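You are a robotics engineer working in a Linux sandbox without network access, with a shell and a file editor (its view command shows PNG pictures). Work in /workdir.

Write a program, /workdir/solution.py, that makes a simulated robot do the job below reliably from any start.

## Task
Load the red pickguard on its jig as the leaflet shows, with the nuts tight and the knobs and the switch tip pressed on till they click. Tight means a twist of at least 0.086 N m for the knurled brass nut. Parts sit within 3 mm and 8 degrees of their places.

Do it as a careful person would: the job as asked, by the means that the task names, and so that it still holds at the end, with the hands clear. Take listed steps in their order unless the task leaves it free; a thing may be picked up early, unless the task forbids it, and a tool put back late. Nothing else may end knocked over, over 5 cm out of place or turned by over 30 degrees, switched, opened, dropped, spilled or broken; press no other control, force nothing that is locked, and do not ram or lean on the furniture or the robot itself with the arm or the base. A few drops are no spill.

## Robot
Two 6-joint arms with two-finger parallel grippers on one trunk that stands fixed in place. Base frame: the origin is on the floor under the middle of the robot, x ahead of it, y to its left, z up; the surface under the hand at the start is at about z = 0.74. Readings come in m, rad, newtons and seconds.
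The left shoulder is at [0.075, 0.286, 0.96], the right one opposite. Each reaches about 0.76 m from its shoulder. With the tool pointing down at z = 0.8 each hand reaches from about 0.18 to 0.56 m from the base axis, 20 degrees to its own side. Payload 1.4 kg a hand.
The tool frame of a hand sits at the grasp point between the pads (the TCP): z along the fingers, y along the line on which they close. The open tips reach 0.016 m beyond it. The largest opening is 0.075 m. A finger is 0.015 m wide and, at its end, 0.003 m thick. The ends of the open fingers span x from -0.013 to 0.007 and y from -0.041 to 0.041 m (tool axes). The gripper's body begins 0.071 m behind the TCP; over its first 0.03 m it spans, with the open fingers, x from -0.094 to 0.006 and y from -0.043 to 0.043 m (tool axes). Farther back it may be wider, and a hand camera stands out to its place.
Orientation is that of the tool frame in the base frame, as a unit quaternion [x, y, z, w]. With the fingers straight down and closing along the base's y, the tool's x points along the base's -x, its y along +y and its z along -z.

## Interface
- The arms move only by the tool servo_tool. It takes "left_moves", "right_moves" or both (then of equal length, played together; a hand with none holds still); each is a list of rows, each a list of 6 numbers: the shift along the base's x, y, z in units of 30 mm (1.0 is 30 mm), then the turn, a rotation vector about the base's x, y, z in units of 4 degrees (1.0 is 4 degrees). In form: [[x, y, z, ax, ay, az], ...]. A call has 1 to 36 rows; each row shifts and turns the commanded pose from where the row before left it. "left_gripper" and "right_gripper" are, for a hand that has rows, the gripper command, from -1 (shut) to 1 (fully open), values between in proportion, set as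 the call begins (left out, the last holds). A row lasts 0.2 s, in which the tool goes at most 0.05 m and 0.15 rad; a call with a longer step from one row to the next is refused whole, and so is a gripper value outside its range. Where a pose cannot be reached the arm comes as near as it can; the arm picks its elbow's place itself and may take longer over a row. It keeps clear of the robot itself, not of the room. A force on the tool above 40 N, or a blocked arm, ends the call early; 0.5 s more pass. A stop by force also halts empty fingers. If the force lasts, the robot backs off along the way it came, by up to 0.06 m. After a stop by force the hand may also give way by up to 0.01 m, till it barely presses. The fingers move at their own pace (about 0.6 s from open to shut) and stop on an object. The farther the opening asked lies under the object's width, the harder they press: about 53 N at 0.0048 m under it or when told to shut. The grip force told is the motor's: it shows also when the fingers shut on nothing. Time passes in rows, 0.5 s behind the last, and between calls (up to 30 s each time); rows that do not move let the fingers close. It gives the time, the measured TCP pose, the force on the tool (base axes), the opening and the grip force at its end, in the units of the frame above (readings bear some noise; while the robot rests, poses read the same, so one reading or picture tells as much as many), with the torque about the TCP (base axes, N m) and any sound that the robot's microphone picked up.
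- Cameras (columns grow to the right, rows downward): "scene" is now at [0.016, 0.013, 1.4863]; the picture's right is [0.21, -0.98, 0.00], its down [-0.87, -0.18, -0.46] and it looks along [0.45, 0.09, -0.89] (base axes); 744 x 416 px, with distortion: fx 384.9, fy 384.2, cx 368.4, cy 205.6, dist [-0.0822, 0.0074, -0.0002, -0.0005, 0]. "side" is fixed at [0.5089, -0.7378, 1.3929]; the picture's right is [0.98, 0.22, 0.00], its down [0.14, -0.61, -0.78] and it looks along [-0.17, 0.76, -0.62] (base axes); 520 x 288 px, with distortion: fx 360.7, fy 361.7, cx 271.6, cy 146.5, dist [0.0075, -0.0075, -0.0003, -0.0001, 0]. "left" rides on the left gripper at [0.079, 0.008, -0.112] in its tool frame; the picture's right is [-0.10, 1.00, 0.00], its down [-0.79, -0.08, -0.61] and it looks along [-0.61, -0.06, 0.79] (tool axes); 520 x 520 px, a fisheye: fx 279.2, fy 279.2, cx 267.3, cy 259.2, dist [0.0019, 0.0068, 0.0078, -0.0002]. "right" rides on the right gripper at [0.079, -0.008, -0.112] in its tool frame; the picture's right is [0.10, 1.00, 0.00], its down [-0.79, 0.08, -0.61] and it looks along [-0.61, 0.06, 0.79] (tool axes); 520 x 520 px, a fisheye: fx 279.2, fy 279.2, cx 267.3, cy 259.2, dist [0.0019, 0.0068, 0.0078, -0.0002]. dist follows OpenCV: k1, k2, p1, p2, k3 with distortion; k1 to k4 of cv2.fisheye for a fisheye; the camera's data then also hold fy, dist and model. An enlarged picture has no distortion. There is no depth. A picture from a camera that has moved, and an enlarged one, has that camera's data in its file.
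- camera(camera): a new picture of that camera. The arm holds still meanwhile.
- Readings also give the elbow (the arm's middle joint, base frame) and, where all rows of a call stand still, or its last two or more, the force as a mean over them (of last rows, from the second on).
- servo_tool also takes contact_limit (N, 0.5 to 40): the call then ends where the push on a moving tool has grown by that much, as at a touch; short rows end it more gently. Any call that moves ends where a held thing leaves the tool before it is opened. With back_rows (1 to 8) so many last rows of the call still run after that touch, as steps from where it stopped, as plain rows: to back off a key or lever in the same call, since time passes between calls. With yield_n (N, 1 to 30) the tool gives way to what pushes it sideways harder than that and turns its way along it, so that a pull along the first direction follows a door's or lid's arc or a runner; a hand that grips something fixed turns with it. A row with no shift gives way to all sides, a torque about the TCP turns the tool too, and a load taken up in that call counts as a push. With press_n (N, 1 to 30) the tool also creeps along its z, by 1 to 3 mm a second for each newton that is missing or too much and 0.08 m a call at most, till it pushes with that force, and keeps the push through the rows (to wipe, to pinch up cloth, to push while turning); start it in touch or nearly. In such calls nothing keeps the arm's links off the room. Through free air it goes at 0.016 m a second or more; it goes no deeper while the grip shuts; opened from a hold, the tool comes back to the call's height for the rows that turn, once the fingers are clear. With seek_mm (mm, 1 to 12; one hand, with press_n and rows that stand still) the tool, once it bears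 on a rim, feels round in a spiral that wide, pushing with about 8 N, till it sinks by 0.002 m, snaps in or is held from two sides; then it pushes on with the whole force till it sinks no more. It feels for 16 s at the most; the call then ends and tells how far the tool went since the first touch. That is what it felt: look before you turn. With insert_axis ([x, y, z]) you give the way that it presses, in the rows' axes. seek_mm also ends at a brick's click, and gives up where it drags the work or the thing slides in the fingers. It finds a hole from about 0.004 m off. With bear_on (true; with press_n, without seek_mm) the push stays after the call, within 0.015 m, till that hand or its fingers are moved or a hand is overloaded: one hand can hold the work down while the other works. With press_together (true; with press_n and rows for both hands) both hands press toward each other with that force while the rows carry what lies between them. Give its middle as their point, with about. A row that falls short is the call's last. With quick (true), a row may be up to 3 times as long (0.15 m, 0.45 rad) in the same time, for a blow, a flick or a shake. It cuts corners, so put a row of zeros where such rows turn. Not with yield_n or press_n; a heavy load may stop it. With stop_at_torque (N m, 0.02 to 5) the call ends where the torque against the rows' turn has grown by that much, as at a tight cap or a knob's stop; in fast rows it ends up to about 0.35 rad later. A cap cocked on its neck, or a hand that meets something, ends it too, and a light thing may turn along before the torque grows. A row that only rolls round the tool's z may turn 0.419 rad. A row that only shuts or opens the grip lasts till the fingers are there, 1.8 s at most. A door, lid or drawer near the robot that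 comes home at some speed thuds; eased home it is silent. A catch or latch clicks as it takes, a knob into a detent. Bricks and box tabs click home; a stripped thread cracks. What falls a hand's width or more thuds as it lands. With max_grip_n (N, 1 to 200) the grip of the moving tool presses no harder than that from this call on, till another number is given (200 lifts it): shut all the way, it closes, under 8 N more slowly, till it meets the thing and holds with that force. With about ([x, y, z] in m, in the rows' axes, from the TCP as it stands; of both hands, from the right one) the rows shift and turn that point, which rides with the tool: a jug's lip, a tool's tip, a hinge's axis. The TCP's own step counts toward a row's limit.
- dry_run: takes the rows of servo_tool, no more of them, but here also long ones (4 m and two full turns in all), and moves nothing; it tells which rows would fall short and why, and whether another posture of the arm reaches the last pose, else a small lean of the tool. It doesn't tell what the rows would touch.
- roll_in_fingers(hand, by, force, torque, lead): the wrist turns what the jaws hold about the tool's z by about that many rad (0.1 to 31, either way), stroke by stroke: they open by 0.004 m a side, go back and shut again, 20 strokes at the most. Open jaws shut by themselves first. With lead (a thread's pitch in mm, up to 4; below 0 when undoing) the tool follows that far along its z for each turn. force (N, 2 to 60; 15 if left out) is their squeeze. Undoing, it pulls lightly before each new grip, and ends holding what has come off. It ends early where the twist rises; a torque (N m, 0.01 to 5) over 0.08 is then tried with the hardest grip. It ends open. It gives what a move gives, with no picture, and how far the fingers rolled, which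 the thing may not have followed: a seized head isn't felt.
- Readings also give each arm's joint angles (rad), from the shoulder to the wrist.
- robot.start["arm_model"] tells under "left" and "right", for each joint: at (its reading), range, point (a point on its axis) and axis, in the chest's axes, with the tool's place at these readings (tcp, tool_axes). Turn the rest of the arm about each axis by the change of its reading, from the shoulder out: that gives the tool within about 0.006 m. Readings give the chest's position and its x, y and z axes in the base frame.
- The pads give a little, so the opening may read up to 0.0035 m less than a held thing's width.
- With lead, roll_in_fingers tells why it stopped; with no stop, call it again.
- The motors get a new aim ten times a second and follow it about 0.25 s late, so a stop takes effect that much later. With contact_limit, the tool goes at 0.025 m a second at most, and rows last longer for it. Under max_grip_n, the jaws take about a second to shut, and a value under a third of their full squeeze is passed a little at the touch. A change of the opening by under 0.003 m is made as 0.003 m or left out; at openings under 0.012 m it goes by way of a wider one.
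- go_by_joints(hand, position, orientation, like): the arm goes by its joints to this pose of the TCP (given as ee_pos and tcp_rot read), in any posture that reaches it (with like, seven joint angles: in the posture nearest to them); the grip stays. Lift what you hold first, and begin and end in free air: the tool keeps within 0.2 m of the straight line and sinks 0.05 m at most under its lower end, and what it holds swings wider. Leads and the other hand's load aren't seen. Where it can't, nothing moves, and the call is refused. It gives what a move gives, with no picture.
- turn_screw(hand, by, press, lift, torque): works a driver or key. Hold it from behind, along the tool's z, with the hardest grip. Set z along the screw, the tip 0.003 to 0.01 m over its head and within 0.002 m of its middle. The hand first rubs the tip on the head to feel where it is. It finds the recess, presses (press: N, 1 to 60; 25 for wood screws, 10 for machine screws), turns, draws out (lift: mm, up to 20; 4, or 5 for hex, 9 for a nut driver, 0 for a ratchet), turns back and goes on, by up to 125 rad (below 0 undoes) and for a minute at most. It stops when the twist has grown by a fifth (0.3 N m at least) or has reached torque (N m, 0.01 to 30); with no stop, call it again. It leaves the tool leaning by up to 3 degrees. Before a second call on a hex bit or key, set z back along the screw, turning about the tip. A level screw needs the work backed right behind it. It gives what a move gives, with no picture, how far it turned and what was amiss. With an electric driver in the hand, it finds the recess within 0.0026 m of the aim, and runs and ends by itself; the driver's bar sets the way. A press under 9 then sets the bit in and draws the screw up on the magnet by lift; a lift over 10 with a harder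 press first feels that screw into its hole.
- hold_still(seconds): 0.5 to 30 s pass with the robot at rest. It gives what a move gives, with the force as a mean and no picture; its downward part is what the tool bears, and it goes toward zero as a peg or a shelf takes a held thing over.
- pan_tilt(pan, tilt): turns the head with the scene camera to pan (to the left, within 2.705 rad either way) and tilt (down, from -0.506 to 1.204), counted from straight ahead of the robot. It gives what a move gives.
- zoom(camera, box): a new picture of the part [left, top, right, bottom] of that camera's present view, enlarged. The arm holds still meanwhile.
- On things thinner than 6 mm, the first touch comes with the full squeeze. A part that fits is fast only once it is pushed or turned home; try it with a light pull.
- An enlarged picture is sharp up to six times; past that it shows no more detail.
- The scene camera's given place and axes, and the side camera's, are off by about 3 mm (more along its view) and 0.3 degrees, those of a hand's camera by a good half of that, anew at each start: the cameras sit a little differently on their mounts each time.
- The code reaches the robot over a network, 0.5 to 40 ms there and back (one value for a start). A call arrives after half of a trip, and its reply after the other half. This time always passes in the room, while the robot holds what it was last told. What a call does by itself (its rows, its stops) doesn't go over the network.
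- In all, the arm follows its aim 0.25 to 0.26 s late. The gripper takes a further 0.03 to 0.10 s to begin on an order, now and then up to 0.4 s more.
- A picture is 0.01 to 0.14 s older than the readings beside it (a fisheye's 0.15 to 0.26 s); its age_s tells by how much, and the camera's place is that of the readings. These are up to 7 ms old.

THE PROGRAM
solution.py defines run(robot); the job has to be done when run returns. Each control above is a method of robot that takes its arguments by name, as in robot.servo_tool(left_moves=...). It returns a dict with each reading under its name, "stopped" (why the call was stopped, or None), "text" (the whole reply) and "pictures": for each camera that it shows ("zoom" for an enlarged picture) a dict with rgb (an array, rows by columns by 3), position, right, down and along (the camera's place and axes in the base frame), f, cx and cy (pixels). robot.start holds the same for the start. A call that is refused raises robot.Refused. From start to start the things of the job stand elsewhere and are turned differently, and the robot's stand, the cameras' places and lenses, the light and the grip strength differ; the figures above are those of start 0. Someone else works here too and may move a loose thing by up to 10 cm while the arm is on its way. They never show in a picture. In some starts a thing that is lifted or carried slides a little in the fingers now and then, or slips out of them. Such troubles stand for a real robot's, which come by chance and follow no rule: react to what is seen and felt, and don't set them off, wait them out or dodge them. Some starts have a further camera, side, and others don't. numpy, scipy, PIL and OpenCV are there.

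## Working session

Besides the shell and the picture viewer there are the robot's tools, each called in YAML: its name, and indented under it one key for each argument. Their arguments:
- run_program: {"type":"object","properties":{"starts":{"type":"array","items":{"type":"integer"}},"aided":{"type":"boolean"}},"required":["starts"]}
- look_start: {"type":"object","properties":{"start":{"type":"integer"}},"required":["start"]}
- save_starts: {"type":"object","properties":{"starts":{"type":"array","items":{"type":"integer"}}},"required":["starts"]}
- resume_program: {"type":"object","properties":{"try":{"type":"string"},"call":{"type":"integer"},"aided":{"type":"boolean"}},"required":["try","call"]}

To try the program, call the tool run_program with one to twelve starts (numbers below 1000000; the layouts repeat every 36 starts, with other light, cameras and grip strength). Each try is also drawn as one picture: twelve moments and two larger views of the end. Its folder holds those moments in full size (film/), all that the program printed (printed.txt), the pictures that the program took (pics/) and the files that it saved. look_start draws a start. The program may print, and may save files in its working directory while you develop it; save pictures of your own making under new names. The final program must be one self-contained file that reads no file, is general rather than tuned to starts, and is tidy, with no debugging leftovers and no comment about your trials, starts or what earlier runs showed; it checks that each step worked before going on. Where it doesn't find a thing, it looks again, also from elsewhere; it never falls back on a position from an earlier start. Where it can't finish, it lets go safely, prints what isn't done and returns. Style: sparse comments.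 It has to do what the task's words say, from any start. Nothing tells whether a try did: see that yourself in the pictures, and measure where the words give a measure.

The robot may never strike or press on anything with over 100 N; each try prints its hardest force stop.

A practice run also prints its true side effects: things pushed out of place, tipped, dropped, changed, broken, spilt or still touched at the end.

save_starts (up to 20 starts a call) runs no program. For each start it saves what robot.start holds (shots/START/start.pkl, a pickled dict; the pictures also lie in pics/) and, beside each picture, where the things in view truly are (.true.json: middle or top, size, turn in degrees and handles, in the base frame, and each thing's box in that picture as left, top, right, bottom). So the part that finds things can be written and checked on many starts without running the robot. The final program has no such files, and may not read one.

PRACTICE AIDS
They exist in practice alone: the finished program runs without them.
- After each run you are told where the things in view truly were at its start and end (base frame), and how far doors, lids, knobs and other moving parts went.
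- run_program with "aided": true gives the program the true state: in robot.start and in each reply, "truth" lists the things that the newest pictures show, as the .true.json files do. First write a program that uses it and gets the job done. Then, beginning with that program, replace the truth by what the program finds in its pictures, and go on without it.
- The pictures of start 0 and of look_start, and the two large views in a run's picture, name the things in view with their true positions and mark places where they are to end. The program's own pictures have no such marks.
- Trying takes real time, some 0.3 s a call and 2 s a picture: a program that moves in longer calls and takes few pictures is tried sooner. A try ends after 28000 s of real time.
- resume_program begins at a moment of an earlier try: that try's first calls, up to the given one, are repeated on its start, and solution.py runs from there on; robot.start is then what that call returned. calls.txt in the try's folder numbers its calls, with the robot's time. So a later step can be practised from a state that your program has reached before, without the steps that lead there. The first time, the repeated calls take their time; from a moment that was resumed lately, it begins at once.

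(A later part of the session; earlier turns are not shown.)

```bash
cd /workdir/dev && cat p9_job.py p9z_run.py
```

```text
class Job(Bench):
    """The handling of the parts."""

    def free_spots(self, kind, relief, turns, count=16):
        pts = np.mgrid[self.low[0] + 0.035:self.high[0] - 0.15:0.01, self.low[1] + 0.075:self.high[1] - 0.07:0.01].reshape(2, -1).T
        cells = map_cells(pts)
        room = cv2.distanceTransform((relief.heights < TABLE + 0.002).astype(np.uint8), cv2.DIST_L2, 5)[cells[:, 0], cells[:, 1]] * CELL
        room = np.minimum(room, 0.06) * (pts[:, 0] > SLAB_HIGH[0] + 0.05) - np.linalg.norm(kind.shape.corners[:, :2], axis=1).max()
        spots = []
        while room.max() > 0.005 and len(spots) < count:
            spots.append(pts[room.argmax()])
            room[np.linalg.norm(pts - spots[-1], axis=1) < 0.07] = 0
        return np.array([flat_pose(x, y, TABLE, a) for x, y in spots for a in turns]).reshape(-1, 4, 4)

    def plan(self, thing, step, seat, *without):
        """The next carry that brings a part nearer to its seat; one that lies is first stood up."""
        if thing.is_propped():
            return self.fetch(thing, *without)
        kind, relief = thing.kind, self.relief(thing, self.beneath(seat), *without)
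        span = 2 * PI if kind.upright else kind.period or 0.1
        spots = self.free_spots(kind, relief, np.arange(0, span, max(span, PI) / 12))
        if kind.upright:
            tilts, lowered = np.radians([0, 8, 15, 24]), 0.0015
            leaning = [pose((0, 0, -(kind.upright.shape.corners @ R[2]).min() - lowered), R)
                       for R in (rot(tilt * unit(rotvec(kind.rest[:3, :3]))) for tilt in tilts)]
            places = self.free_spots(kind.upright, relief, np.arange(0, 2 * PI, PI / 9), 9)
            goals = (places[:, None] @ leaning).reshape(-1, 4, 4) @ inv(kind.rest)
        else:
            lowered = -max(0.0, 1 - step.seat - min(grip.tips for grip in kind.grips)) * MM
            goals = np.array([seat @ pose((0, 0, -lowered), rot_z(a)) for a in np.arange(0, 2 * PI - 0.01, kind.period or PI / 12)])

        def last(arm, grasps):
            if kind is NUT:
                return 0.4 * np.maximum(1.2 - np.nan_to_num(arm.rough_joints(goals[:, None] @ grasps.poses)[..., 5]), 0)
            return np.tile(4 * tilts ** 2, len(places))[:, None] if kind.upright else np.zeros((1, 1))

        for awkward in (False, True):
            if leg := plan_legs(self.arms, self.grasps(kind, awkward), thing.pose, goals, spots, relief, last):
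                return leg._replace(goal=above(leg.goal, lowered * leg.final))

    def grasps(self, kind, awkward):
        """After a failure the costs are stirred, so that another grasp gets its turn."""
        grasps = grasps_of(kind, awkward)
        stir = np.random.default_rng(self.failures).uniform(0, 0.25 * self.failures, len(grasps.costs))
        return grasps._replace(costs=grasps.costs + stir - stir.min())

    def plan_direct(self, thing, goals, *without):
        return plan_legs(self.arms, self.grasps(thing.kind, True), thing.pose, goals, [], self.relief(thing, *without))

    def fetch(self, thing, *without):
        """A carry to any free spot."""
        spots = self.free_spots(thing.kind, self.relief(), np.arange(0, 2 * PI, PI / 6), 8)
        leg = len(spots) and self.plan_direct(thing, spots, *without)
        return leg._replace(final=False) if leg else None

    def grasp(self, leg, thing):
        """Tells whether the fingers took hold of the part; not if it lies otherwise than was planned for."""
        arm, planned = leg.arm, thing.pose
        arm.drift = np.eye(4)
        self.travel(arm, hovering(thing.pose @ leg.grasp), gape(leg.width))
        self.see_loose(arm, thing)
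        T = thing.pose @ leg.grasp
        if (np.abs(difference(planned, thing.pose)) > [0.008] * 3 + [0.2] * 3).any() or not arm.rough_joints(T)[2] > STRAIGHT:
            return False
        lowest = hand_in(T[None], 0)[0, :, 2].min()
        clear, low = apply(thing.pose, thing.shape.corners)[:, 2].max() - lowest + 0.004, lowest < TABLE + 0.005
        for attempt, within in enumerate((0.002, 0.002, 0.0025, 0.004)):
            arm.move(hovering(T, clear))
            arm.settle(hovering(T, clear), within=0.0015)
            if attempt or leg.width > 0.025:
                self.see_loose(arm, thing, 0.014 if low else 0.005)
                T = thing.pose @ leg.grasp
                arm.settle(hovering(T, clear), within=0.0007)
            arm.move(T, 0.005)
            if low and attempt < 2 and abs(self.feel_bench(arm, T)) > 0.001:
                continue
            low = False
            arm.settle(T)
            if norm((arm.tool() - T)[:3, 3]) < within:
                break
        else:
            raise Failed("the fingers don't get round the %s" % thing.name)
        arm.shut()
        if arm.width < 0.002 and thing.kind.rest is not None and self.failures > 1:
            self.forget(thing)
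        if not min(leg.width - 0.004, 0.008 if leg.cost >= 2 else 1) < arm.width < leg.width + 0.003:
            raise Failed("the fingers did not close on the %s" % thing.name)
        hold = inv(arm.tool()) @ thing.pose
        self.load, self.hold, self.lifted = thing, shifted(hold, [0, inv(leg.grasp)[1, 3] - hold[1, 3], 0]), True
        return True

    def feel_bench(self, arm, T):
        """Lowers the open fingers from pose T onto the bench; gives how much higher they were than was thought."""
        floor = above(T, TABLE - hand_in(T[None], 0)[0, :, 2].min())
        arm.touch(floor, np.eye(4))
        error = (floor - arm.tool())[2, 3] - GIVE
        arm.drift = above(arm.drift, error)
        return error

    def pick(self, leg, thing):
        arm = leg.arm
        if self.grasp(leg, thing):
            start = arm.tool()
            if not arm.follow(arm.line(hovering(start)), still=2):
                raise Failed("the %s arm was stopped" % arm.side)
            if (hovering(start) - arm.tool())[2, 3] > 0.008:
                arm.move(start)
                self.let_go(arm)
                raise Failed("the %s is stuck" % thing.name)
            view = arm.picture(apply(arm.tool() @ self.hold, thing.shape.centre), thing.shape.radius + 0.008)
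            self.see_held(view, True)
            if thing.kind is POT:
                self.hold = inv(view.tool) @ by_its_board(view, thing, [], 0.4)
            arm.drift = np.eye(4)
        return self.load is thing

    def rise(self, arm):
        """Takes the empty hand up; with the elbow nearly straight, by the shoulder alone."""
        if arm.q[2] > STRAIGHT:
            return arm.move(hovering(arm.tool()), 0.008, still=2)
        arm.follow(eased(arm.q, arm.q + np.eye(6)[1] * HOVER / jacobian(arm.side, arm.q)[2, 1], arm.side, 0.008), still=2)

    def let_go(self, arm):
        if self.load:
            self.load.pose = arm.tool() @ self.hold
        wide = min(arm.width + 0.011, FULL_OPENING)
        arm.relax()
        arm.grip(wide)
        self.load = None
        if arm.width < wide - 0.003:
            arm.grip(arm.width - 0.001)
            arm.move(above(arm.tool(), 0.005))
            arm.grip(wide)
        self.rise(arm)

    def set_down(self, arm, goal):
        """Puts the held part down; one that was lying stands from then on, if goal turns it up."""
        thing = self.load
        self.travel(arm, above(goal, HOVER) @ inv(self.hold))
        arm.move(above(goal, 0.003) @ inv(self.hold), 0.008)
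        arm.follow(arm.line(above(goal, -0.002) @ inv(self.hold), 0.003))
        if goal[2, 2] < 0.7:
            self.hold = self.hold @ thing.kind.rest
            thing.become(thing.kind.upright, thing.pose)
        self.let_go(arm)
        thing.pose = flat_pose(*thing.pose[:2, 3], goal[2, 3] if thing.kind is GUARD else TABLE, yaw_of(thing.pose))

    def put_aside(self, arm):
        """Takes the held part up and puts it on a free spot; the pickguard goes back on its stand."""
        self.lift_to(arm, min((arm.tool() @ self.hold)[2, 3] + HOVER, JIG_TOP + 0.05))
        if self.load.kind is GUARD:
            return self.set_down(arm, self.fixtures["stand"].pose)
        relief, lowest = self.relief(), hand_in(inv(self.hold)[None], gape(arm.width))[0, :, 2].min()
        spots = pose((0, 0, max(0.001 - lowest, 0))) @ self.free_spots(self.load.kind, relief, np.arange(0, 2 * PI, PI / 12))
        # Something that has been moved may be in the way right under the hand.
        here = np.linalg.norm((spots - arm.tool() @ self.hold)[:, :2, 3], axis=1) < 0.04
        costs = ease(arm, spots @ inv(self.hold), gape(arm.width), relief) + 5 * here if len(spots) else [np.inf]
        if not np.isfinite(min(costs)):
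            raise Failed("there is no room to put the %s down" % self.load.name)
        self.set_down(arm, spots[np.argmin(costs)])

    def carry_over(self, leg):
        thing = self.load
        self.set_down(leg.arm, leg.goal)
        if leg.final or leg.cost >= 1:
            self.inspect(thing, 0.014 if leg.cost < 1 else 0.025)

    def slide(self, thing):
        """Draws a part over the bench with the shut fingers behind it; where they catch it only slightly, they bear down."""
        arm, T, depth, shift = plan_slide(self.arms, thing, self.relief(thing), self.low[0])
        planned, force, arm.drift = thing.centre(), 3.0 * (depth < 0.006), np.eye(4)
        self.travel(arm, hovering(T), 0.0)
        self.see_loose(arm, thing)
        T = shifted(T, thing.centre() - planned)
        arm.move(above(T, 0.003), 0.008)
        arm.bear([arm.joints(T)] * 3, np.linspace(0, force, 3), FINGERTIP)
        for stage in np.linspace(0, 1.1, 3 * int(norm(shift) / 0.015) + 4)[1:].reshape(-1, 3):
            if arm.lost or (apply(arm.tool(), FINGERTIP) - apply(T, FINGERTIP))[2] < -0.007:
                break
            arm.bear([arm.joints(shifted(T, s * shift)) for s in stage], force, FINGERTIP)
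        thing.pose = shifted(thing.pose, 0.8 * (arm.tool() - T)[:3, 3] * [1, 1, 0])
        self.rise(arm)
        self.inspect(thing, 0.03)

    def make_way(self, thing, step, seat):
        """Moves another part that is in the way of this one, or else slides this one to where it can be grasped."""
        def gap(other):
            return min(norm(other.centre() - point) for point in (thing.centre(), seat[:3, 3]))

        for other in sorted((other for other in self.loose if other is not thing and other.kind is not GUARD), key=gap)[:4]:
            if self.plan(thing, step, seat, other) and (leg := self.fetch(other)):
                return self.pick(leg, other) and self.carry_over(leg)
        if thing.kind is GUARD:
            raise Failed("the pickguard is out of reach")
        self.slide(thing)

    def descend(self, arm, level, force):
        """Straight down till the part's base is at this level, with a push."""
        T = arm.tool()
        depth = (T @ self.hold)[2, 3] - level
        path = [arm.joints(above(T, -d)) for d in np.linspace(0, depth, int(abs(depth) / 0.003) + 3)[1:]]
        if not arm.bear(path, np.linspace(0, force, len(path)), self.hold[:3, 3], 2):
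            raise Failed("the %s arm was stopped" % arm.side)

    def beneath(self, seat):
        """The part that one with this seat goes onto."""
        near = [thing for thing in self.mounted[1:] if thing.kind is not GUARD and norm(thing.pose[:2, 3] - seat[:2, 3]) < 0.005]
        return near[0] if near else None

    def gauge(self, arm, goal, radius, lowered):
        """Rests the held part on the rim of its place; that it then lies at this height tells how far it is from the camera.

        Gives how much lower it hangs than was thought at first, which so far was put at lowered."""
        thing, drift, width = self.load, arm.drift, RIMS[self.load.name]
        aside = unit(arm.tool()[:3, 1] * [1, 1, 0]) * width
        rim = shifted(goal, -aside if aside @ goal[:3, 0] > 0 else aside)
        arm.move(above(rim, 0.004) @ inv(self.hold))
        arm.settle(above(rim, 0.004), self.hold, 0.2 * width, 0.0)
        if arm.touch(rim, self.hold):
            view = self.sight(arm, goal[:3, 3], radius)
            ray, total = (thing.pose - view.T)[:3, 3], lowered + (thing.pose - goal)[2, 3]
            total *= -0.7 * width < total < 0.005
            self.hold, lowered = inv(view.tool) @ shifted(thing.pose, (lowered - total) * ray / ray[2]), total
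        arm.drift = drift
        self.lift_to(arm, goal[2, 3] + 0.004)
        return lowered

    def lift_to(self, arm, level):
        arm.move(above(arm.tool(), max(level - (arm.tool() @ self.hold)[2, 3], 0.002)), 0.006)

    def insert(self, arm, step):
        """Brings the held part into its pocket or onto the part beneath."""
        thing, depth, target = self.load, (step.entry - step.seat) * MM, self.beneath(self.load.seat)
        relative = inv(target.seat) @ thing.seat if target else None
        reach, radius = thing.shape.radius if thing.kind.period else 0.0, thing.shape.radius + 0.035
        goal, sunk, lowered = above(thing.seat, depth), 0.0, 0.0
        self.travel(arm, above(goal, 0.02) @ inv(self.hold))
        if thing.kind is TIP:
            arm.move(shifted(above(goal, 0.014), -0.012 * unit(arm.tool()[:3, 0] * [1, 1, 0])) @ inv(self.hold), still=2)
            self.find_lever(self.sight(arm, goal[:3, 3], radius), target)
        arm.move(above(goal, 0.009) @ inv(self.hold), still=2)
        self.sight(arm, goal[:3, 3], radius, target, True)
        for attempt, offset in enumerate(OFFSETS):
            gauging = thing.name in RIMS and attempt % 2 == 0
            if attempt:
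                self.lift_to(arm, goal[2, 3] + 0.004)
            if gauging:
                lowered = self.gauge(arm, goal, radius, lowered)
            if attempt or gauging or thing.pose[2, 2] < np.cos(0.04):
                arm.move(above(goal, 0.005) @ inv(self.hold))
            arm.settle(goal, self.hold, 0.0008, reach, 0.003)
            view = self.sight(arm, goal[:3, 3], radius, target)
            thing.seat = target.pose @ relative if target else thing.seat
            goal = above(thing.seat, depth)
            # A part that rested on the rim but seemed lower is that much nearer to the camera than it looks.
            ray = (goal - view.T)[:3, 3]
            aim = shifted(goal, rot_z(np.arctan2(ray[1], ray[0]))[:, :2] @ offset - attempt % 2 * np.clip(sunk, -0.002, 0.002) * ray / ray[2])
            arm.settle(aim, self.hold, 0.0004, reach, 0.002, 8)
            if arm.feel(aim, self.hold, reach, 0.002) or thing.kind is TIP:
                self.sink(arm)
            drift = arm.drift
            self.sight(arm, goal[:3, 3], radius)
            if thing.kind is not NUT:
                arm.drift = drift
            sunk, centred = goal[2, 3] - thing.pose[2, 3], thing.kind is NUT or norm((goal - thing.pose)[:2, 3]) < 0.003
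            enough = depth - 0.003 if not centred else 0.0035 if thing.kind is TIP else min(0.6 * depth, depth - 0.0035)
            if enough < sunk < depth + 0.004 or self.clicked():
                return
        raise Failed("the %s does not go into its place" % thing.name)

    def sink(self, arm):
        """Takes a part that has found its way on down. The tip needs a push; a pot is turned to and fro till its lugs go in."""
        kind, level, point = self.load.kind, self.load.seat[2, 3], self.hold[:3, 3]
        if kind is TIP:
            return self.push(arm, (4, 8, 12))
        self.descend(arm, *((level + 0.002, 0.0) if kind is NUT else (level - 0.001, 1.5)))
        T = above(arm.tool(), -0.002)
        for angle in (0.04, 0.08, -0.04, -0.08, -0.12, -0.16, 0.12, 0.16):
            if kind is POT and (arm.tool() @ self.hold)[2, 3] > level + 0.003:
                arm.bear(arm.line(turned(T, angle, apply(T, point))), 2.0, point, 1)

    def clicked(self):
        return any(word in arm.heard for arm in self.arms for word in ("snap", "click"))

    def push(self, arm, forces):
        for force in forces:
            if not self.clicked():
                self.descend(arm, (arm.tool() @ self.hold)[2, 3] - 0.002, force)

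    def press(self, arm):
        """Pushes the held part on, harder and harder, till it clicks."""
        self.push(arm, (5, 9, 13, 17, 21, 25 + 2 * self.failures))
        self.let_go(arm)
        if not self.clicked():
            raise Failed("the %s does not click" % self.started.name)

    def start_nut(self, arm):
        """Sets the held nut on its thread and gives it its first turn."""
        nut, seat = self.load, self.load.seat
        arm.feel(above(seat, -0.002), self.hold, 0.0, 0.002, 6)
        P, angles = arm.tool() @ self.hold, -0.07 * np.arange(1, 50)
        T = flat_pose(*seat[:2, 3], P[2, 3], yaw_of(P)) @ inv(self.hold)
        tools = np.array([turned(T, a, seat[:3, 3]) for a in angles])
        free = np.isfinite(ease(arm, tools, 0.029, self.relief(self.beneath(seat)), 0.006)) & (joint_margin(arm.rough_joints(tools)) > 0.07)
        arm.swing(T, np.r_[seat[:2, 3], P[2, 3]], angles[max(0, np.r_[free, False].argmin() - 1)], 4.0)
        self.let_go(arm)
        nut.pose = seat

    def tighten(self, nut):
        """Turns a nut that is on its thread stroke by stroke, the last ones in short parts, till the twist rises.

        Tells whether it did. A nut that lies on the pickguard and still turns freely is upside down."""
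        axis = np.r_[nut.seat[:2, 3], JIG_TOP + GUARD_TOP + 0.002]
        arm, first, angle = longest_stroke(self.arms, axis, 0.029, self.relief(nut, self.beneath(nut.seat)), self.active, self.failures)
        self.travel(arm, above(first, HOVER), 0.027)
        arm.move(above(first, 0.003))
        parts, earlier, misses = int(np.ceil(angle / 0.42)), [], 0
        for stroke in range(int(60 / angle) + 4):
            arm.resync()
            if stroke < 2 or stroke % 2 or misses:
                arm.settle(first, reach=0.0)
                view = self.sight(arm, axis, 0.04)
                fits = [fit_thing(view, nut, self.things(), [0.0004, 0.0004, 0.0015] + [0.01] * 3, (9, 5, 3), above(nut.seat, h))
                        for h in (0, -0.003, -0.0057)]
                nut.pose = max(fits, key=lambda fit: fit.support).pose
            arm.settle(first, within=0.0007, reach=0.0)
            arm.relax()
            arm.grip(0)
            misses = 0 if 0.011 < arm.width < 0.017 else misses + 1
            if misses > 2:
                raise Failed("the fingers did not close on the nut")
            if misses:
                first = above(first, -0.001)
                arm.grip(0.027)
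                arm.move(above(first, 0.01))
                arm.settle(above(first, 0.01), reach=0.0)
                arm.move(above(first, 0.002))
                continue
            T, twists = above(first, (arm.tool() - first)[2, 3]), np.full(parts, 0.1)
            if (stroke + 1) * angle < 22 and nut.pose[2, 3] > JIG_TOP + GUARD_TOP + 0.002:
                arm.swing(T, axis, -angle, 4.0)
            else:
                usual = np.median(earlier, 0) if len(earlier) > 1 else twists.copy()
                for i in range(parts):
                    if not arm.swing(turned(T, -i * angle / parts, axis), axis, -angle / parts, 4.0):
                        break
                    twists[i] = arm.twist
                    if arm.twist > usual[i] + TIGHT and arm.steady_twist() > usual[i] + TIGHT:
                        self.let_go(arm)
                        return True
                earlier.append(twists)
            arm.relax()
            arm.grip(0.027)
            back = wrap(yaw_of(first) - yaw_of(arm.tool()) - angle / 2) + angle / 2
            arm.swing(above(turned(first, -back, axis), 0.002), axis, back)
        self.rise(arm)
        self.started = None
        if nut.pose[2, 3] < JIG_TOP + GUARD_TOP + 0.002:
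            nut.become(NUT_UPSIDE_DOWN, pose(nut.pose[:3, 3], rot_z(PI)))
        return False

    def lay_guard(self, arm):
        seat = self.load.seat
        point, inner = apply(seat, [-0.04, 0.02, 0.02]), pose((-0.03, -0.02, 0))
        self.travel(arm, above(seat, 0.085) @ inv(self.hold))
        for height in (0.06, 0.045):
            if self.sight(arm, point, 0.2, wide=True).held.support < 0.35:
                raise Failed("it can't be made out how the pickguard lies in the fingers")
            arm.move(above(seat, height) @ inv(self.hold), still=2)
        self.sight(arm, point, 0.2)
        for height, within in ((0.034, 0.001), (0.027, 0.0006), (0.017, 0.0006), (0.012, 0.0004)):
            arm.move(above(seat, height) @ inv(self.hold), 0.004, still=2)
            self.sight(arm, point, 0.2)
            arm.settle(above(seat, height) @ inner, self.hold @ inner, within, 0.1)
            self.sight(arm, point, 0.2)
        arm.move(above(seat, -0.002) @ inv(self.hold), 0.002, still=2)
        self.sight(arm, point, 0.2)

    def is_home(self, thing, miss):
        """Whether a part that seems this far from its seat is in it. One that has clicked is fast, and isn't pulled at again."""
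        leeway = 2.5 if thing.kind in (KNOB, TIP) and self.clicked() else 1.0
        return norm(miss[:3]) < 0.0025 * leeway and norm(miss[3:5]) < 0.08 * leeway

    def check_seated(self):
        """Looks at the part that was just let go, and counts it as done if it sits in its place."""
        thing = self.started
        seat = thing.pose = thing.seat if thing.kind is not NUT else pose(np.r_[thing.seat[:2, 3], JIG_TOP + GUARD_TOP])
        view = self.sight(self.active, seat[:3, 3], thing.shape.radius + 0.035)
        fit = fit_thing(view, thing, self.things(), [0.001, 0.001, 0.002] + [0.03] * 3, (14, 9, 5, 3, 2.5))
        miss = difference(seat, fit.pose)
        if fit.support < 0.3 or not self.is_home(thing, miss) or green_beside(view, thing):
            thing.pose = fit.pose
            raise Failed("the %s does not sit in its place" % thing.name)
        thing.pose = above(seat, miss[2] * (not thing.kind.period or thing.kind is GUARD))
        self.refit(view, thing)
        self.loose.remove(thing)
        self.mounted.append(thing)
        self.started = None

    def mount(self, arm, step, seat):
        thing, self.load.seat = self.load, seat
        for each in self.arms:
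            each.heard = ""
        if step.kind is GUARD:
            self.lay_guard(arm)
        else:
            self.insert(arm, step)
        self.started = thing
        if step.kind is NUT:
            self.start_nut(arm)
            if not self.tighten(thing):
                return
        elif step.kind in (KNOB, TIP):
            self.press(arm)
        else:
            self.let_go(arm)
        self.check_seated()

    def resume(self, step):
        """Looks how a part stands that was left at its seat, and finishes it; else it is to be picked up again."""
        thing, seat = self.started, self.started.seat
        arm = self.go_over(seat[:3, 3], 0.5 - 0.2 * ((self.failures - 1) % 3))
        if arm is None:
            raise Failed("the %s can't be looked at" % thing.name)
        view, tilt = self.sight(arm, seat[:3, 3], thing.shape.radius + 0.035), min(0.25, 0.006 / thing.shape.radius)
        starts = [above(seat, h * MM) for h in np.arange(-6 * (step.kind is NUT), step.entry - step.seat + 2, 3)]
        starts += [T @ pose(R=rot(turn)) for T in starts[1::max(1, len(starts) // 3)] for turn in raised(ring(tilt, 8), 0)]
        fit = max((fit_thing(view, thing, self.things(), [0.002, 0.002, 0.002, 0.1, 0.1, 0.05], WIDE, T) for T in starts),
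                  key=lambda fit: fit.support - 0.2 * norm(fit.pose[2, :2]) - 25 * norm((fit.pose - seat)[:2, 3]))
        if fit.support < 0.37 or green_beside(view, Thing(thing.kind, fit.pose)):
            self.forget(thing)
        thing.pose, miss = fit.pose, difference(seat, fit.pose)
        on_post = norm(miss[:2]) < (0.004 if step.kind is NUT else 0.002) and miss[2] < 0.006
        if on_post and step.kind is NUT:
            if not self.tighten(thing):
                return
        elif on_post and step.kind in (KNOB, TIP) and not self.clicked():
            thing.pose = above(seat, miss[2])
            leg = self.plan_direct(thing, thing.pose[None], self.beneath(seat))
            if not (leg and self.grasp(leg, thing)):
                raise Failed("the %s can't be pressed on" % thing.name)
            self.press(leg.arm)
        elif not self.is_home(thing, miss):
            self.started = None
            return
        self.check_seated()

    def do(self, step):
        seat = self.jig.pose @ flat_pose(step.spot[0] * MM, step.spot[1] * MM, step.seat * MM, np.radians(step.spot[2]))
        done, handled = len(self.mounted), self.started
        if self.started:
            self.resume(step)
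        for _ in range(14):
            if len(self.mounted) > done:
                return
            parts = sorted((thing for thing in self.loose if thing.name == step.kind.name),
                           key=lambda thing: (thing is not handled, thing.pose[0, 3]))
            if not parts:
                raise Failed("the %s is not to be found" % step.kind.name)
            plans = ((thing, self.plan(thing, step, seat)) for thing in parts)
            thing, leg = next((pair for pair in plans if pair[1]), (parts[0], None))
            if thing is not handled and thing.kind is not GUARD and (self.failures or thing.unsure):
                self.inspect(thing)
            elif leg is None:
                self.make_way(thing, step, seat)
            elif self.pick(leg, thing):
                if thing.kind.upright or not leg.final:
                    self.carry_over(leg)
                else:
                    self.mount(leg.arm, step, leg.goal)
            handled = thing
        if len(self.mounted) == done:
            raise Failed("the %s can't be brought to the jig" % step.kind.name)

    def free_hand(self):
        """Puts down what the hand still holds, and takes the hand up."""
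        arm, thing = self.active, self.load
        if arm is None:
            return
        slipped = arm.width < 0.004 or "left the tool" in str(arm.stop)
        arm.resync()
        if thing and slipped:
            self.load, thing.pose = None, arm.tool() @ self.hold
            if thing.seat is not None and norm((thing.pose - thing.seat)[:2, 3]) < 0.01:
                self.started = thing
            elif thing is not self.started:
                # It has left the fingers a little way back.
                way = np.array(self.way_back or [arm.q])
                thing.pose = arm.tool(way[min(np.abs(way - arm.q).max(1).argmin() + 2, len(way) - 1)]) @ self.hold
                self.loose.remove(thing)
                self.gone.append(thing)
        if self.load and thing is not self.started:
            self.put_aside(arm)
        elif self.load or slipped or arm.opening < 0.001 or self.relief().room(arm.tool()[None], arm.width)[0] < 0.015:
            self.let_go(arm)

    def recover(self, name):
        """Frees the hand and finds the parts anew. Every third time, the place where the part was last is tried last."""
        self.free_hand()
        if not self.started:
            self.sought, looks = name, [self.look_again, self.look_round]
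            self.survey()
            for look in looks if self.failures % 3 else looks[::-1]:
                look(name)

    def withdraw(self):
        for way_out in (self.free_hand, lambda: self.load and self.let_go(self.active), self.park):
            try:
                way_out()
            except Exception as failure:
                print("Trouble:", failure)

    def prepare(self):
        for arm in self.arms:
            arm.follow(eased(arm.q, PARKED[arm.side], arm.side))
        self.find_jig()
        self.survey()
        for arm in self.arms:
            self.calibrate(arm)
        self.look_round()

    def work(self):
        self.prepare()
        while len(self.mounted) <= len(STEPS):
            step = STEPS[len(self.mounted) - 1]
            try:
                if self.failures:
                    self.recover(step.kind.name)
                self.do(step)
                self.failures = self.arms[0].wary = self.arms[1].wary = 0
                self.lifted = False
            except (Failed, self.robot.Refused, ValueError) as failure:
                print("Trouble:", failure)
                self.failures += 1
                if self.failures > 6:
                    raise
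        self.park()


def run(robot):
    job = Job(robot)
    try:
        job.work()
        print("Done: the pickguard is loaded.")
    except Exception as failure:
        print("Stopped:", failure)
        job.withdraw()
        print("Not done:", ", ".join(step.kind.name for step in STEPS[max(len(job.mounted) - 1, 0):]) or "parking the arm")
```

run_program:
  starts: [55,56,59,252,58,261]

```text
start 55: the program ran to its end; ended at 284 s after 189 calls; force stops 0; side effects: none; picture: runs/046_start55/film.png
truly, at the start (base frame, m): red pickguard middle [0.527, 0.351, 0.763], turned -88.0 degrees; bare single coil middle [0.625, -0.126, 0.749], turned -81.0 degrees; cream coil cover middle [0.699, -0.216, 0.749], turned 35.0 degrees; new potentiometer middle [0.422, -0.073, 0.758], turned -42.0 degrees; bare single coil middle [0.572, -0.113, 0.749], turned -86.0 degrees; cream coil cover middle [0.566, -0.212, 0.749], turned -123.0 degrees; new potentiometer middle [0.699, -0.29, 0.758], turned -132.0 degrees; bare single coil middle [0.567, -0.037, 0.749], turned -177.0 degrees; cream coil cover middle [0.313, -0.206, 0.749], turned -100.0 degrees; new potentiometer middle [0.417, -0.173, 0.758], turned 4.0 degrees; green blade switch middle [0.343, 0.11, 0.763], turned 97.0 degrees; knurled brass nut middle [0.652, -0.267, 0.742], turned 93.0 degrees; chrome dome knob middle [0.415, -0.286, 0.749], turned -97.0 degrees; knurled brass nut middle [0.731, -0.164, 0.742], turned 7.0 degrees; chrome dome knob middle [0.495, -0.179, 0.749], turned -154.0 degrees; knurled brass nut middle [0.458, -0.242, 0.742], turned -10.0 degrees
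truly, at the end (base frame, m): red pickguard middle [0.527, 0.351, 0.763], turned -88.0 degrees; bare single coil middle [0.625, -0.126, 0.749], turned -81.0 degrees; cream coil cover middle [0.699, -0.216, 0.749], turned 35.0 degrees; new potentiometer middle [0.422, -0.073, 0.758], turned -42.0 degrees; bare single coil middle [0.572, -0.113, 0.749], turned -86.0 degrees; cream coil cover middle [0.566, -0.212, 0.749], turned -123.0 degrees; new potentiometer middle [0.699, -0.29, 0.758], turned -132.0 degrees; bare single coil middle [0.567, -0.037, 0.749], turned -177.0 degrees; cream coil cover middle [0.313, -0.206, 0.749], turned -100.0 degrees; new potentiometer middle [0.417, -0.173, 0.758], turned 4.0 degrees; green blade switch middle [0.343, 0.11, 0.763], turned 97.0 degrees; knurled brass nut middle [0.654, -0.266, 0.742], turned 90.0 degrees; chrome dome knob middle [0.415, -0.286, 0.749], turned -97.0 degrees; knurled brass nut middle [0.731, -0.164, 0.742], turned 7.0 degrees; chrome dome knob middle [0.495, -0.179, 0.749], turned -154.0 degrees; knurled brass nut middle [0.462, -0.24, 0.742], turned -15.0 degrees
189 Done: the pickguard is loaded.
189 284 real 244 cpu 36

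start 56: the program ran to its end; ended at 308 s after 173 calls; force stops 0; side effects: none; picture: runs/046_start56/film.png
truly, at the start (base frame, m): red pickguard middle [0.494, 0.395, 0.763], turned -90.0 degrees; bare single coil middle [0.645, -0.201, 0.749], turned 37.0 degrees; cream coil cover middle [0.696, -0.129, 0.749], turned -9.0 degrees; new potentiometer middle [0.369, -0.163, 0.758], turned 165.0 degrees; bare single coil middle [0.512, -0.056, 0.749], turned -91.0 degrees; cream coil cover middle [0.489, -0.156, 0.749], turned -138.0 degrees; new potentiometer middle [0.371, -0.031, 0.758], turned -105.0 degrees; bare single coil middle [0.553, -0.074, 0.749], turned -89.0 degrees; cream coil cover middle [0.382, -0.21, 0.749], turned 172.0 degrees; new potentiometer middle [0.46, -0.244, 0.758], turned 157.0 degrees; green blade switch middle [0.273, 0.182, 0.763], turned -92.0 degrees; chrome dome knob middle [0.549, -0.198, 0.749], turned -10.0 degrees; knurled brass nut middle [0.467, -0.06, 0.742], turned -158.0 degrees; chrome dome knob middle [0.424, -0.066, 0.749], turned 30.0 degrees; knurled brass nut middle [0.316, 0.077, 0.742], turned 26.0 degrees; chrome dome knob middle [0.396, -0.111, 0.749], turned -58.0 degrees
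truly, at the end (base frame, m): red pickguard middle [0.494, 0.395, 0.763], turned -90.0 degrees; bare single coil middle [0.645, -0.201, 0.749], turned 37.0 degrees; cream coil cover middle [0.696, -0.129, 0.749], turned -9.0 degrees; new potentiometer middle [0.369, -0.163, 0.758], turned 165.0 degrees; bare single coil middle [0.512, -0.056, 0.749], turned -91.0 degrees; cream coil cover middle [0.489, -0.156, 0.749], turned -138.0 degrees; new potentiometer middle [0.371, -0.031, 0.758], turned -105.0 degrees; bare single coil middle [0.553, -0.074, 0.749], turned -89.0 degrees; cream coil cover middle [0.382, -0.21, 0.749], turned 172.0 degrees; new potentiometer middle [0.46, -0.244, 0.758], turned 157.0 degrees; green blade switch middle [0.273, 0.182, 0.763], turned -92.0 degrees; chrome dome knob middle [0.549, -0.198, 0.749], turned -10.0 degrees; knurled brass nut middle [0.467, -0.061, 0.742], turned -167.0 degrees; chrome dome knob middle [0.467, -0.107, 0.749], turned 29.0 degrees; knurled brass nut middle [0.316, 0.077, 0.742], turned 26.0 degrees; chrome dome knob middle [0.396, -0.111, 0.749], turned -58.0 degrees
173 Done: the pickguard is loaded.
173 308 real 257 cpu 40

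start 59: the program ran to its end; ended at 350 s after 257 calls; force stops 0; side effects: none; picture: runs/046_start59/film.png
truly, at the start (base frame, m): red pickguard middle [0.49, 0.256, 0.763], turned -89.0 degrees; bare single coil middle [0.649, -0.195, 0.749], turned 83.0 degrees; cream coil cover middle [0.605, -0.309, 0.749], turned -126.0 degrees; new potentiometer middle [0.455, -0.218, 0.758], turned 82.0 degrees; bare single coil middle [0.345, 0.018, 0.749], turned -93.0 degrees; cream coil cover middle [0.538, -0.283, 0.749], turned -74.0 degrees; new potentiometer middle [0.407, -0.186, 0.758], turned 105.0 degrees; bare single coil middle [0.511, -0.183, 0.749], turned 73.0 degrees; cream coil cover middle [0.471, -0.333, 0.749], turned 67.0 degrees; new potentiometer middle [0.578, -0.141, 0.758], turned -123.0 degrees; green blade switch middle [0.324, 0.285, 0.763], turned 85.0 degrees; knurled brass nut middle [0.426, -0.115, 0.742], turned -31.0 degrees; chrome dome knob middle [0.707, -0.342, 0.749], turned 64.0 degrees; knurled brass nut middle [0.451, -0.159, 0.742], turned -55.0 degrees; chrome dome knob middle [0.312, -0.212, 0.749], turned -32.0 degrees; knurled brass nut middle [0.423, -0.3, 0.742], turned 83.0 degrees
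truly, at the end (base frame, m): red pickguard middle [0.49, 0.256, 0.763], turned -89.0 degrees; bare single coil middle [0.649, -0.195, 0.749], turned 83.0 degrees; cream coil cover middle [0.605, -0.309, 0.749], turned -126.0 degrees; new potentiometer middle [0.455, -0.218, 0.758], turned 82.0 degrees; bare single coil middle [0.345, 0.018, 0.749], turned -93.0 degrees; cream coil cover middle [0.538, -0.283, 0.749], turned -74.0 degrees; new potentiometer middle [0.409, -0.252, 0.758], turned 122.0 degrees; bare single coil middle [0.511, -0.183, 0.749], turned 73.0 degrees; cream coil cover middle [0.471, -0.333, 0.749], turned 67.0 degrees; new potentiometer middle [0.578, -0.141, 0.758], turned -123.0 degrees; green blade switch middle [0.324, 0.285, 0.763], turned 85.0 degrees; chrome dome knob middle [0.707, -0.342, 0.749], turned 64.0 degrees; knurled brass nut middle [0.45, -0.159, 0.742], turned -75.0 degrees; chrome dome knob middle [0.312, -0.212, 0.749], turned -32.0 degrees; knurled brass nut middle [0.421, -0.298, 0.742], turned 68.0 degrees; chrome dome knob middle [0.602, -0.194, 0.749], turned 167.0 degrees
257 Done: the pickguard is loaded.
257 350 real 282 cpu 35

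start 252: the program ran to its end; ended at 422 s after 271 calls; force stops 0; side effects: none; picture: runs/046_start252/film.png
truly, at the start (base frame, m): red pickguard middle [0.336, 0.334, 0.763], turned -89.0 degrees; bare single coil middle [0.489, -0.122, 0.749], turned -69.0 degrees; cream coil cover middle [0.674, -0.242, 0.749], turned 7.0 degrees; new potentiometer middle [0.387, -0.071, 0.758], turned 92.0 degrees; bare single coil middle [0.433, -0.094, 0.749], turned -97.0 degrees; cream coil cover middle [0.468, -0.241, 0.749], turned -102.0 degrees; new potentiometer middle [0.18, -0.272, 0.758], turned -175.0 degrees; bare single coil middle [0.295, -0.294, 0.749], turned 91.0 degrees; cream coil cover middle [0.355, -0.145, 0.749], turned -92.0 degrees; new potentiometer middle [0.402, -0.261, 0.758], turned -156.0 degrees; green blade switch middle [0.195, 0.403, 0.763], turned -89.0 degrees; knurled brass nut middle [0.251, -0.253, 0.742], turned -164.0 degrees; chrome dome knob middle [0.316, -0.182, 0.749], turned -19.0 degrees; knurled brass nut middle [0.194, -0.032, 0.742], turned 162.0 degrees; chrome dome knob middle [0.25, -0.186, 0.749], turned -86.0 degrees; knurled brass nut middle [0.17, -0.149, 0.742], turned 170.0 degrees
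truly, at the end (base frame, m): red pickguard middle [0.336, 0.334, 0.763], turned -89.0 degrees; bare single coil middle [0.489, -0.122, 0.749], turned -69.0 degrees; cream coil cover middle [0.674, -0.242, 0.749], turned 7.0 degrees; new potentiometer middle [0.387, -0.071, 0.758], turned 92.0 degrees; bare single coil middle [0.433, -0.094, 0.749], turned -97.0 degrees; cream coil cover middle [0.468, -0.241, 0.749], turned -102.0 degrees; new potentiometer middle [0.18, -0.272, 0.758], turned -175.0 degrees; bare single coil middle [0.295, -0.294, 0.749], turned 91.0 degrees; cream coil cover middle [0.355, -0.145, 0.749], turned -92.0 degrees; new potentiometer middle [0.402, -0.261, 0.758], turned -156.0 degrees; green blade switch middle [0.195, 0.403, 0.763], turned -89.0 degrees; knurled brass nut middle [0.248, -0.25, 0.742], turned -165.0 degrees; chrome dome knob middle [0.312, -0.182, 0.749], turned -20.0 degrees; knurled brass nut middle [0.192, -0.033, 0.742], turned 162.0 degrees; chrome dome knob middle [0.25, -0.186, 0.749], turned -86.0 degrees; knurled brass nut middle [0.282, -0.115, 0.742], turned 179.0 degrees
271 Done: the pickguard is loaded.
271 422 real 331 cpu 49

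start 58: the program ran to its end; ended at 267 s after 187 calls; force stops 0; side effects: none; picture: runs/046_start58/film.png
truly, at the start (base frame, m): red pickguard middle [0.435, 0.198, 0.763], turned -93.0 degrees; bare single coil middle [0.65, -0.311, 0.749], turned 151.0 degrees; cream coil cover middle [0.524, -0.283, 0.749], turned 67.0 degrees; new potentiometer middle [0.238, 0.119, 0.758], turned 176.0 degrees; bare single coil middle [0.242, -0.387, 0.749], turned -104.0 degrees; cream coil cover middle [0.515, -0.391, 0.749], turned 91.0 degrees; new potentiometer middle [0.453, -0.224, 0.758], turned -126.0 degrees; bare single coil middle [0.249, -0.111, 0.749], turned -121.0 degrees; cream coil cover middle [0.347, -0.322, 0.749], turned 6.0 degrees; new potentiometer middle [0.523, -0.208, 0.758], turned -127.0 degrees; green blade switch middle [0.243, 0.302, 0.763], turned 168.0 degrees; knurled brass nut middle [0.329, -0.256, 0.742], turned 2.0 degrees; chrome dome knob middle [0.414, -0.371, 0.749], turned 88.0 degrees; chrome dome knob middle [0.371, -0.166, 0.749], turned 144.0 degrees; knurled brass nut middle [0.387, -0.248, 0.742], turned 14.0 degrees; chrome dome knob middle [0.321, -0.39, 0.749], turned -87.0 degrees
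truly, at the end (base frame, m): red pickguard middle [0.435, 0.198, 0.763], turned -93.0 degrees; bare single coil middle [0.65, -0.311, 0.749], turned 151.0 degrees; cream coil cover middle [0.524, -0.283, 0.749], turned 67.0 degrees; new potentiometer middle [0.238, 0.119, 0.758], turned 176.0 degrees; bare single coil middle [0.242, -0.387, 0.749], turned -104.0 degrees; cream coil cover middle [0.515, -0.391, 0.749], turned 91.0 degrees; new potentiometer middle [0.453, -0.224, 0.758], turned -126.0 degrees; bare single coil middle [0.249, -0.111, 0.749], turned -121.0 degrees; cream coil cover middle [0.347, -0.322, 0.749], turned 6.0 degrees; new potentiometer middle [0.523, -0.208, 0.758], turned -127.0 degrees; green blade switch middle [0.243, 0.302, 0.763], turned 168.0 degrees; knurled brass nut middle [0.33, -0.257, 0.742], turned -7.0 degrees; chrome dome knob middle [0.414, -0.371, 0.749], turned 88.0 degrees; chrome dome knob middle [0.368, -0.166, 0.749], turned 143.0 degrees; knurled brass nut middle [0.38, -0.245, 0.742], turned 7.0 degrees; chrome dome knob middle [0.321, -0.39, 0.749], turned -87.0 degrees
187 Done: the pickguard is loaded.
187 267 real 214 cpu 34

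start 261: the program ran to its end; ended at 352 s after 227 calls; force stops 0; side effects: none; picture: runs/046_start261/film.png
truly, at the start (base frame, m): red pickguard middle [0.519, 0.225, 0.763], turned -81.0 degrees; bare single coil middle [0.598, -0.203, 0.749], turned -98.0 degrees; cream coil cover middle [0.726, -0.347, 0.749], turned -92.0 degrees; new potentiometer middle [0.332, -0.112, 0.758], turned 82.0 degrees; bare single coil middle [0.537, -0.193, 0.749], turned -87.0 degrees; cream coil cover middle [0.53, -0.282, 0.749], turned 34.0 degrees; new potentiometer middle [0.322, 0.002, 0.758], turned 154.0 degrees; bare single coil middle [0.453, -0.298, 0.749], turned -101.0 degrees; cream coil cover middle [0.603, -0.394, 0.749], turned 1.0 degrees; new potentiometer middle [0.372, -0.351, 0.758], turned 1.0 degrees; green blade switch middle [0.324, 0.256, 0.763], turned -120.0 degrees; knurled brass nut middle [0.326, -0.364, 0.742], turned -88.0 degrees; chrome dome knob middle [0.402, -0.284, 0.749], turned 42.0 degrees; knurled brass nut middle [0.339, 0.068, 0.742], turned -36.0 degrees; chrome dome knob middle [0.436, -0.163, 0.749], turned 74.0 degrees; chrome dome knob middle [0.499, -0.186, 0.749], turned 95.0 degrees
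truly, at the end (base frame, m): red pickguard middle [0.519, 0.225, 0.763], turned -81.0 degrees; bare single coil middle [0.598, -0.203, 0.749], turned -98.0 degrees; cream coil cover middle [0.726, -0.347, 0.749], turned -92.0 degrees; new potentiometer middle [0.332, -0.112, 0.758], turned 82.0 degrees; bare single coil middle [0.537, -0.193, 0.749], turned -87.0 degrees; cream coil cover middle [0.53, -0.282, 0.749], turned 34.0 degrees; new potentiometer middle [0.322, 0.002, 0.758], turned 154.0 degrees; bare single coil middle [0.453, -0.298, 0.749], turned -101.0 degrees; cream coil cover middle [0.603, -0.394, 0.749], turned 1.0 degrees; new potentiometer middle [0.372, -0.351, 0.758], turned 1.0 degrees; green blade switch middle [0.324, 0.256, 0.763], turned -120.0 degrees; knurled brass nut middle [0.325, -0.361, 0.742], turned -90.0 degrees; chrome dome knob middle [0.402, -0.284, 0.749], turned 42.0 degrees; knurled brass nut middle [0.34, 0.067, 0.742], turned -37.0 degrees; chrome dome knob middle [0.436, -0.163, 0.749], turned 74.0 degrees; chrome dome knob middle [0.495, -0.187, 0.749], turned 95.0 degrees
227 Done: the pickguard is loaded.
227 352 real 260 cpu 36
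```

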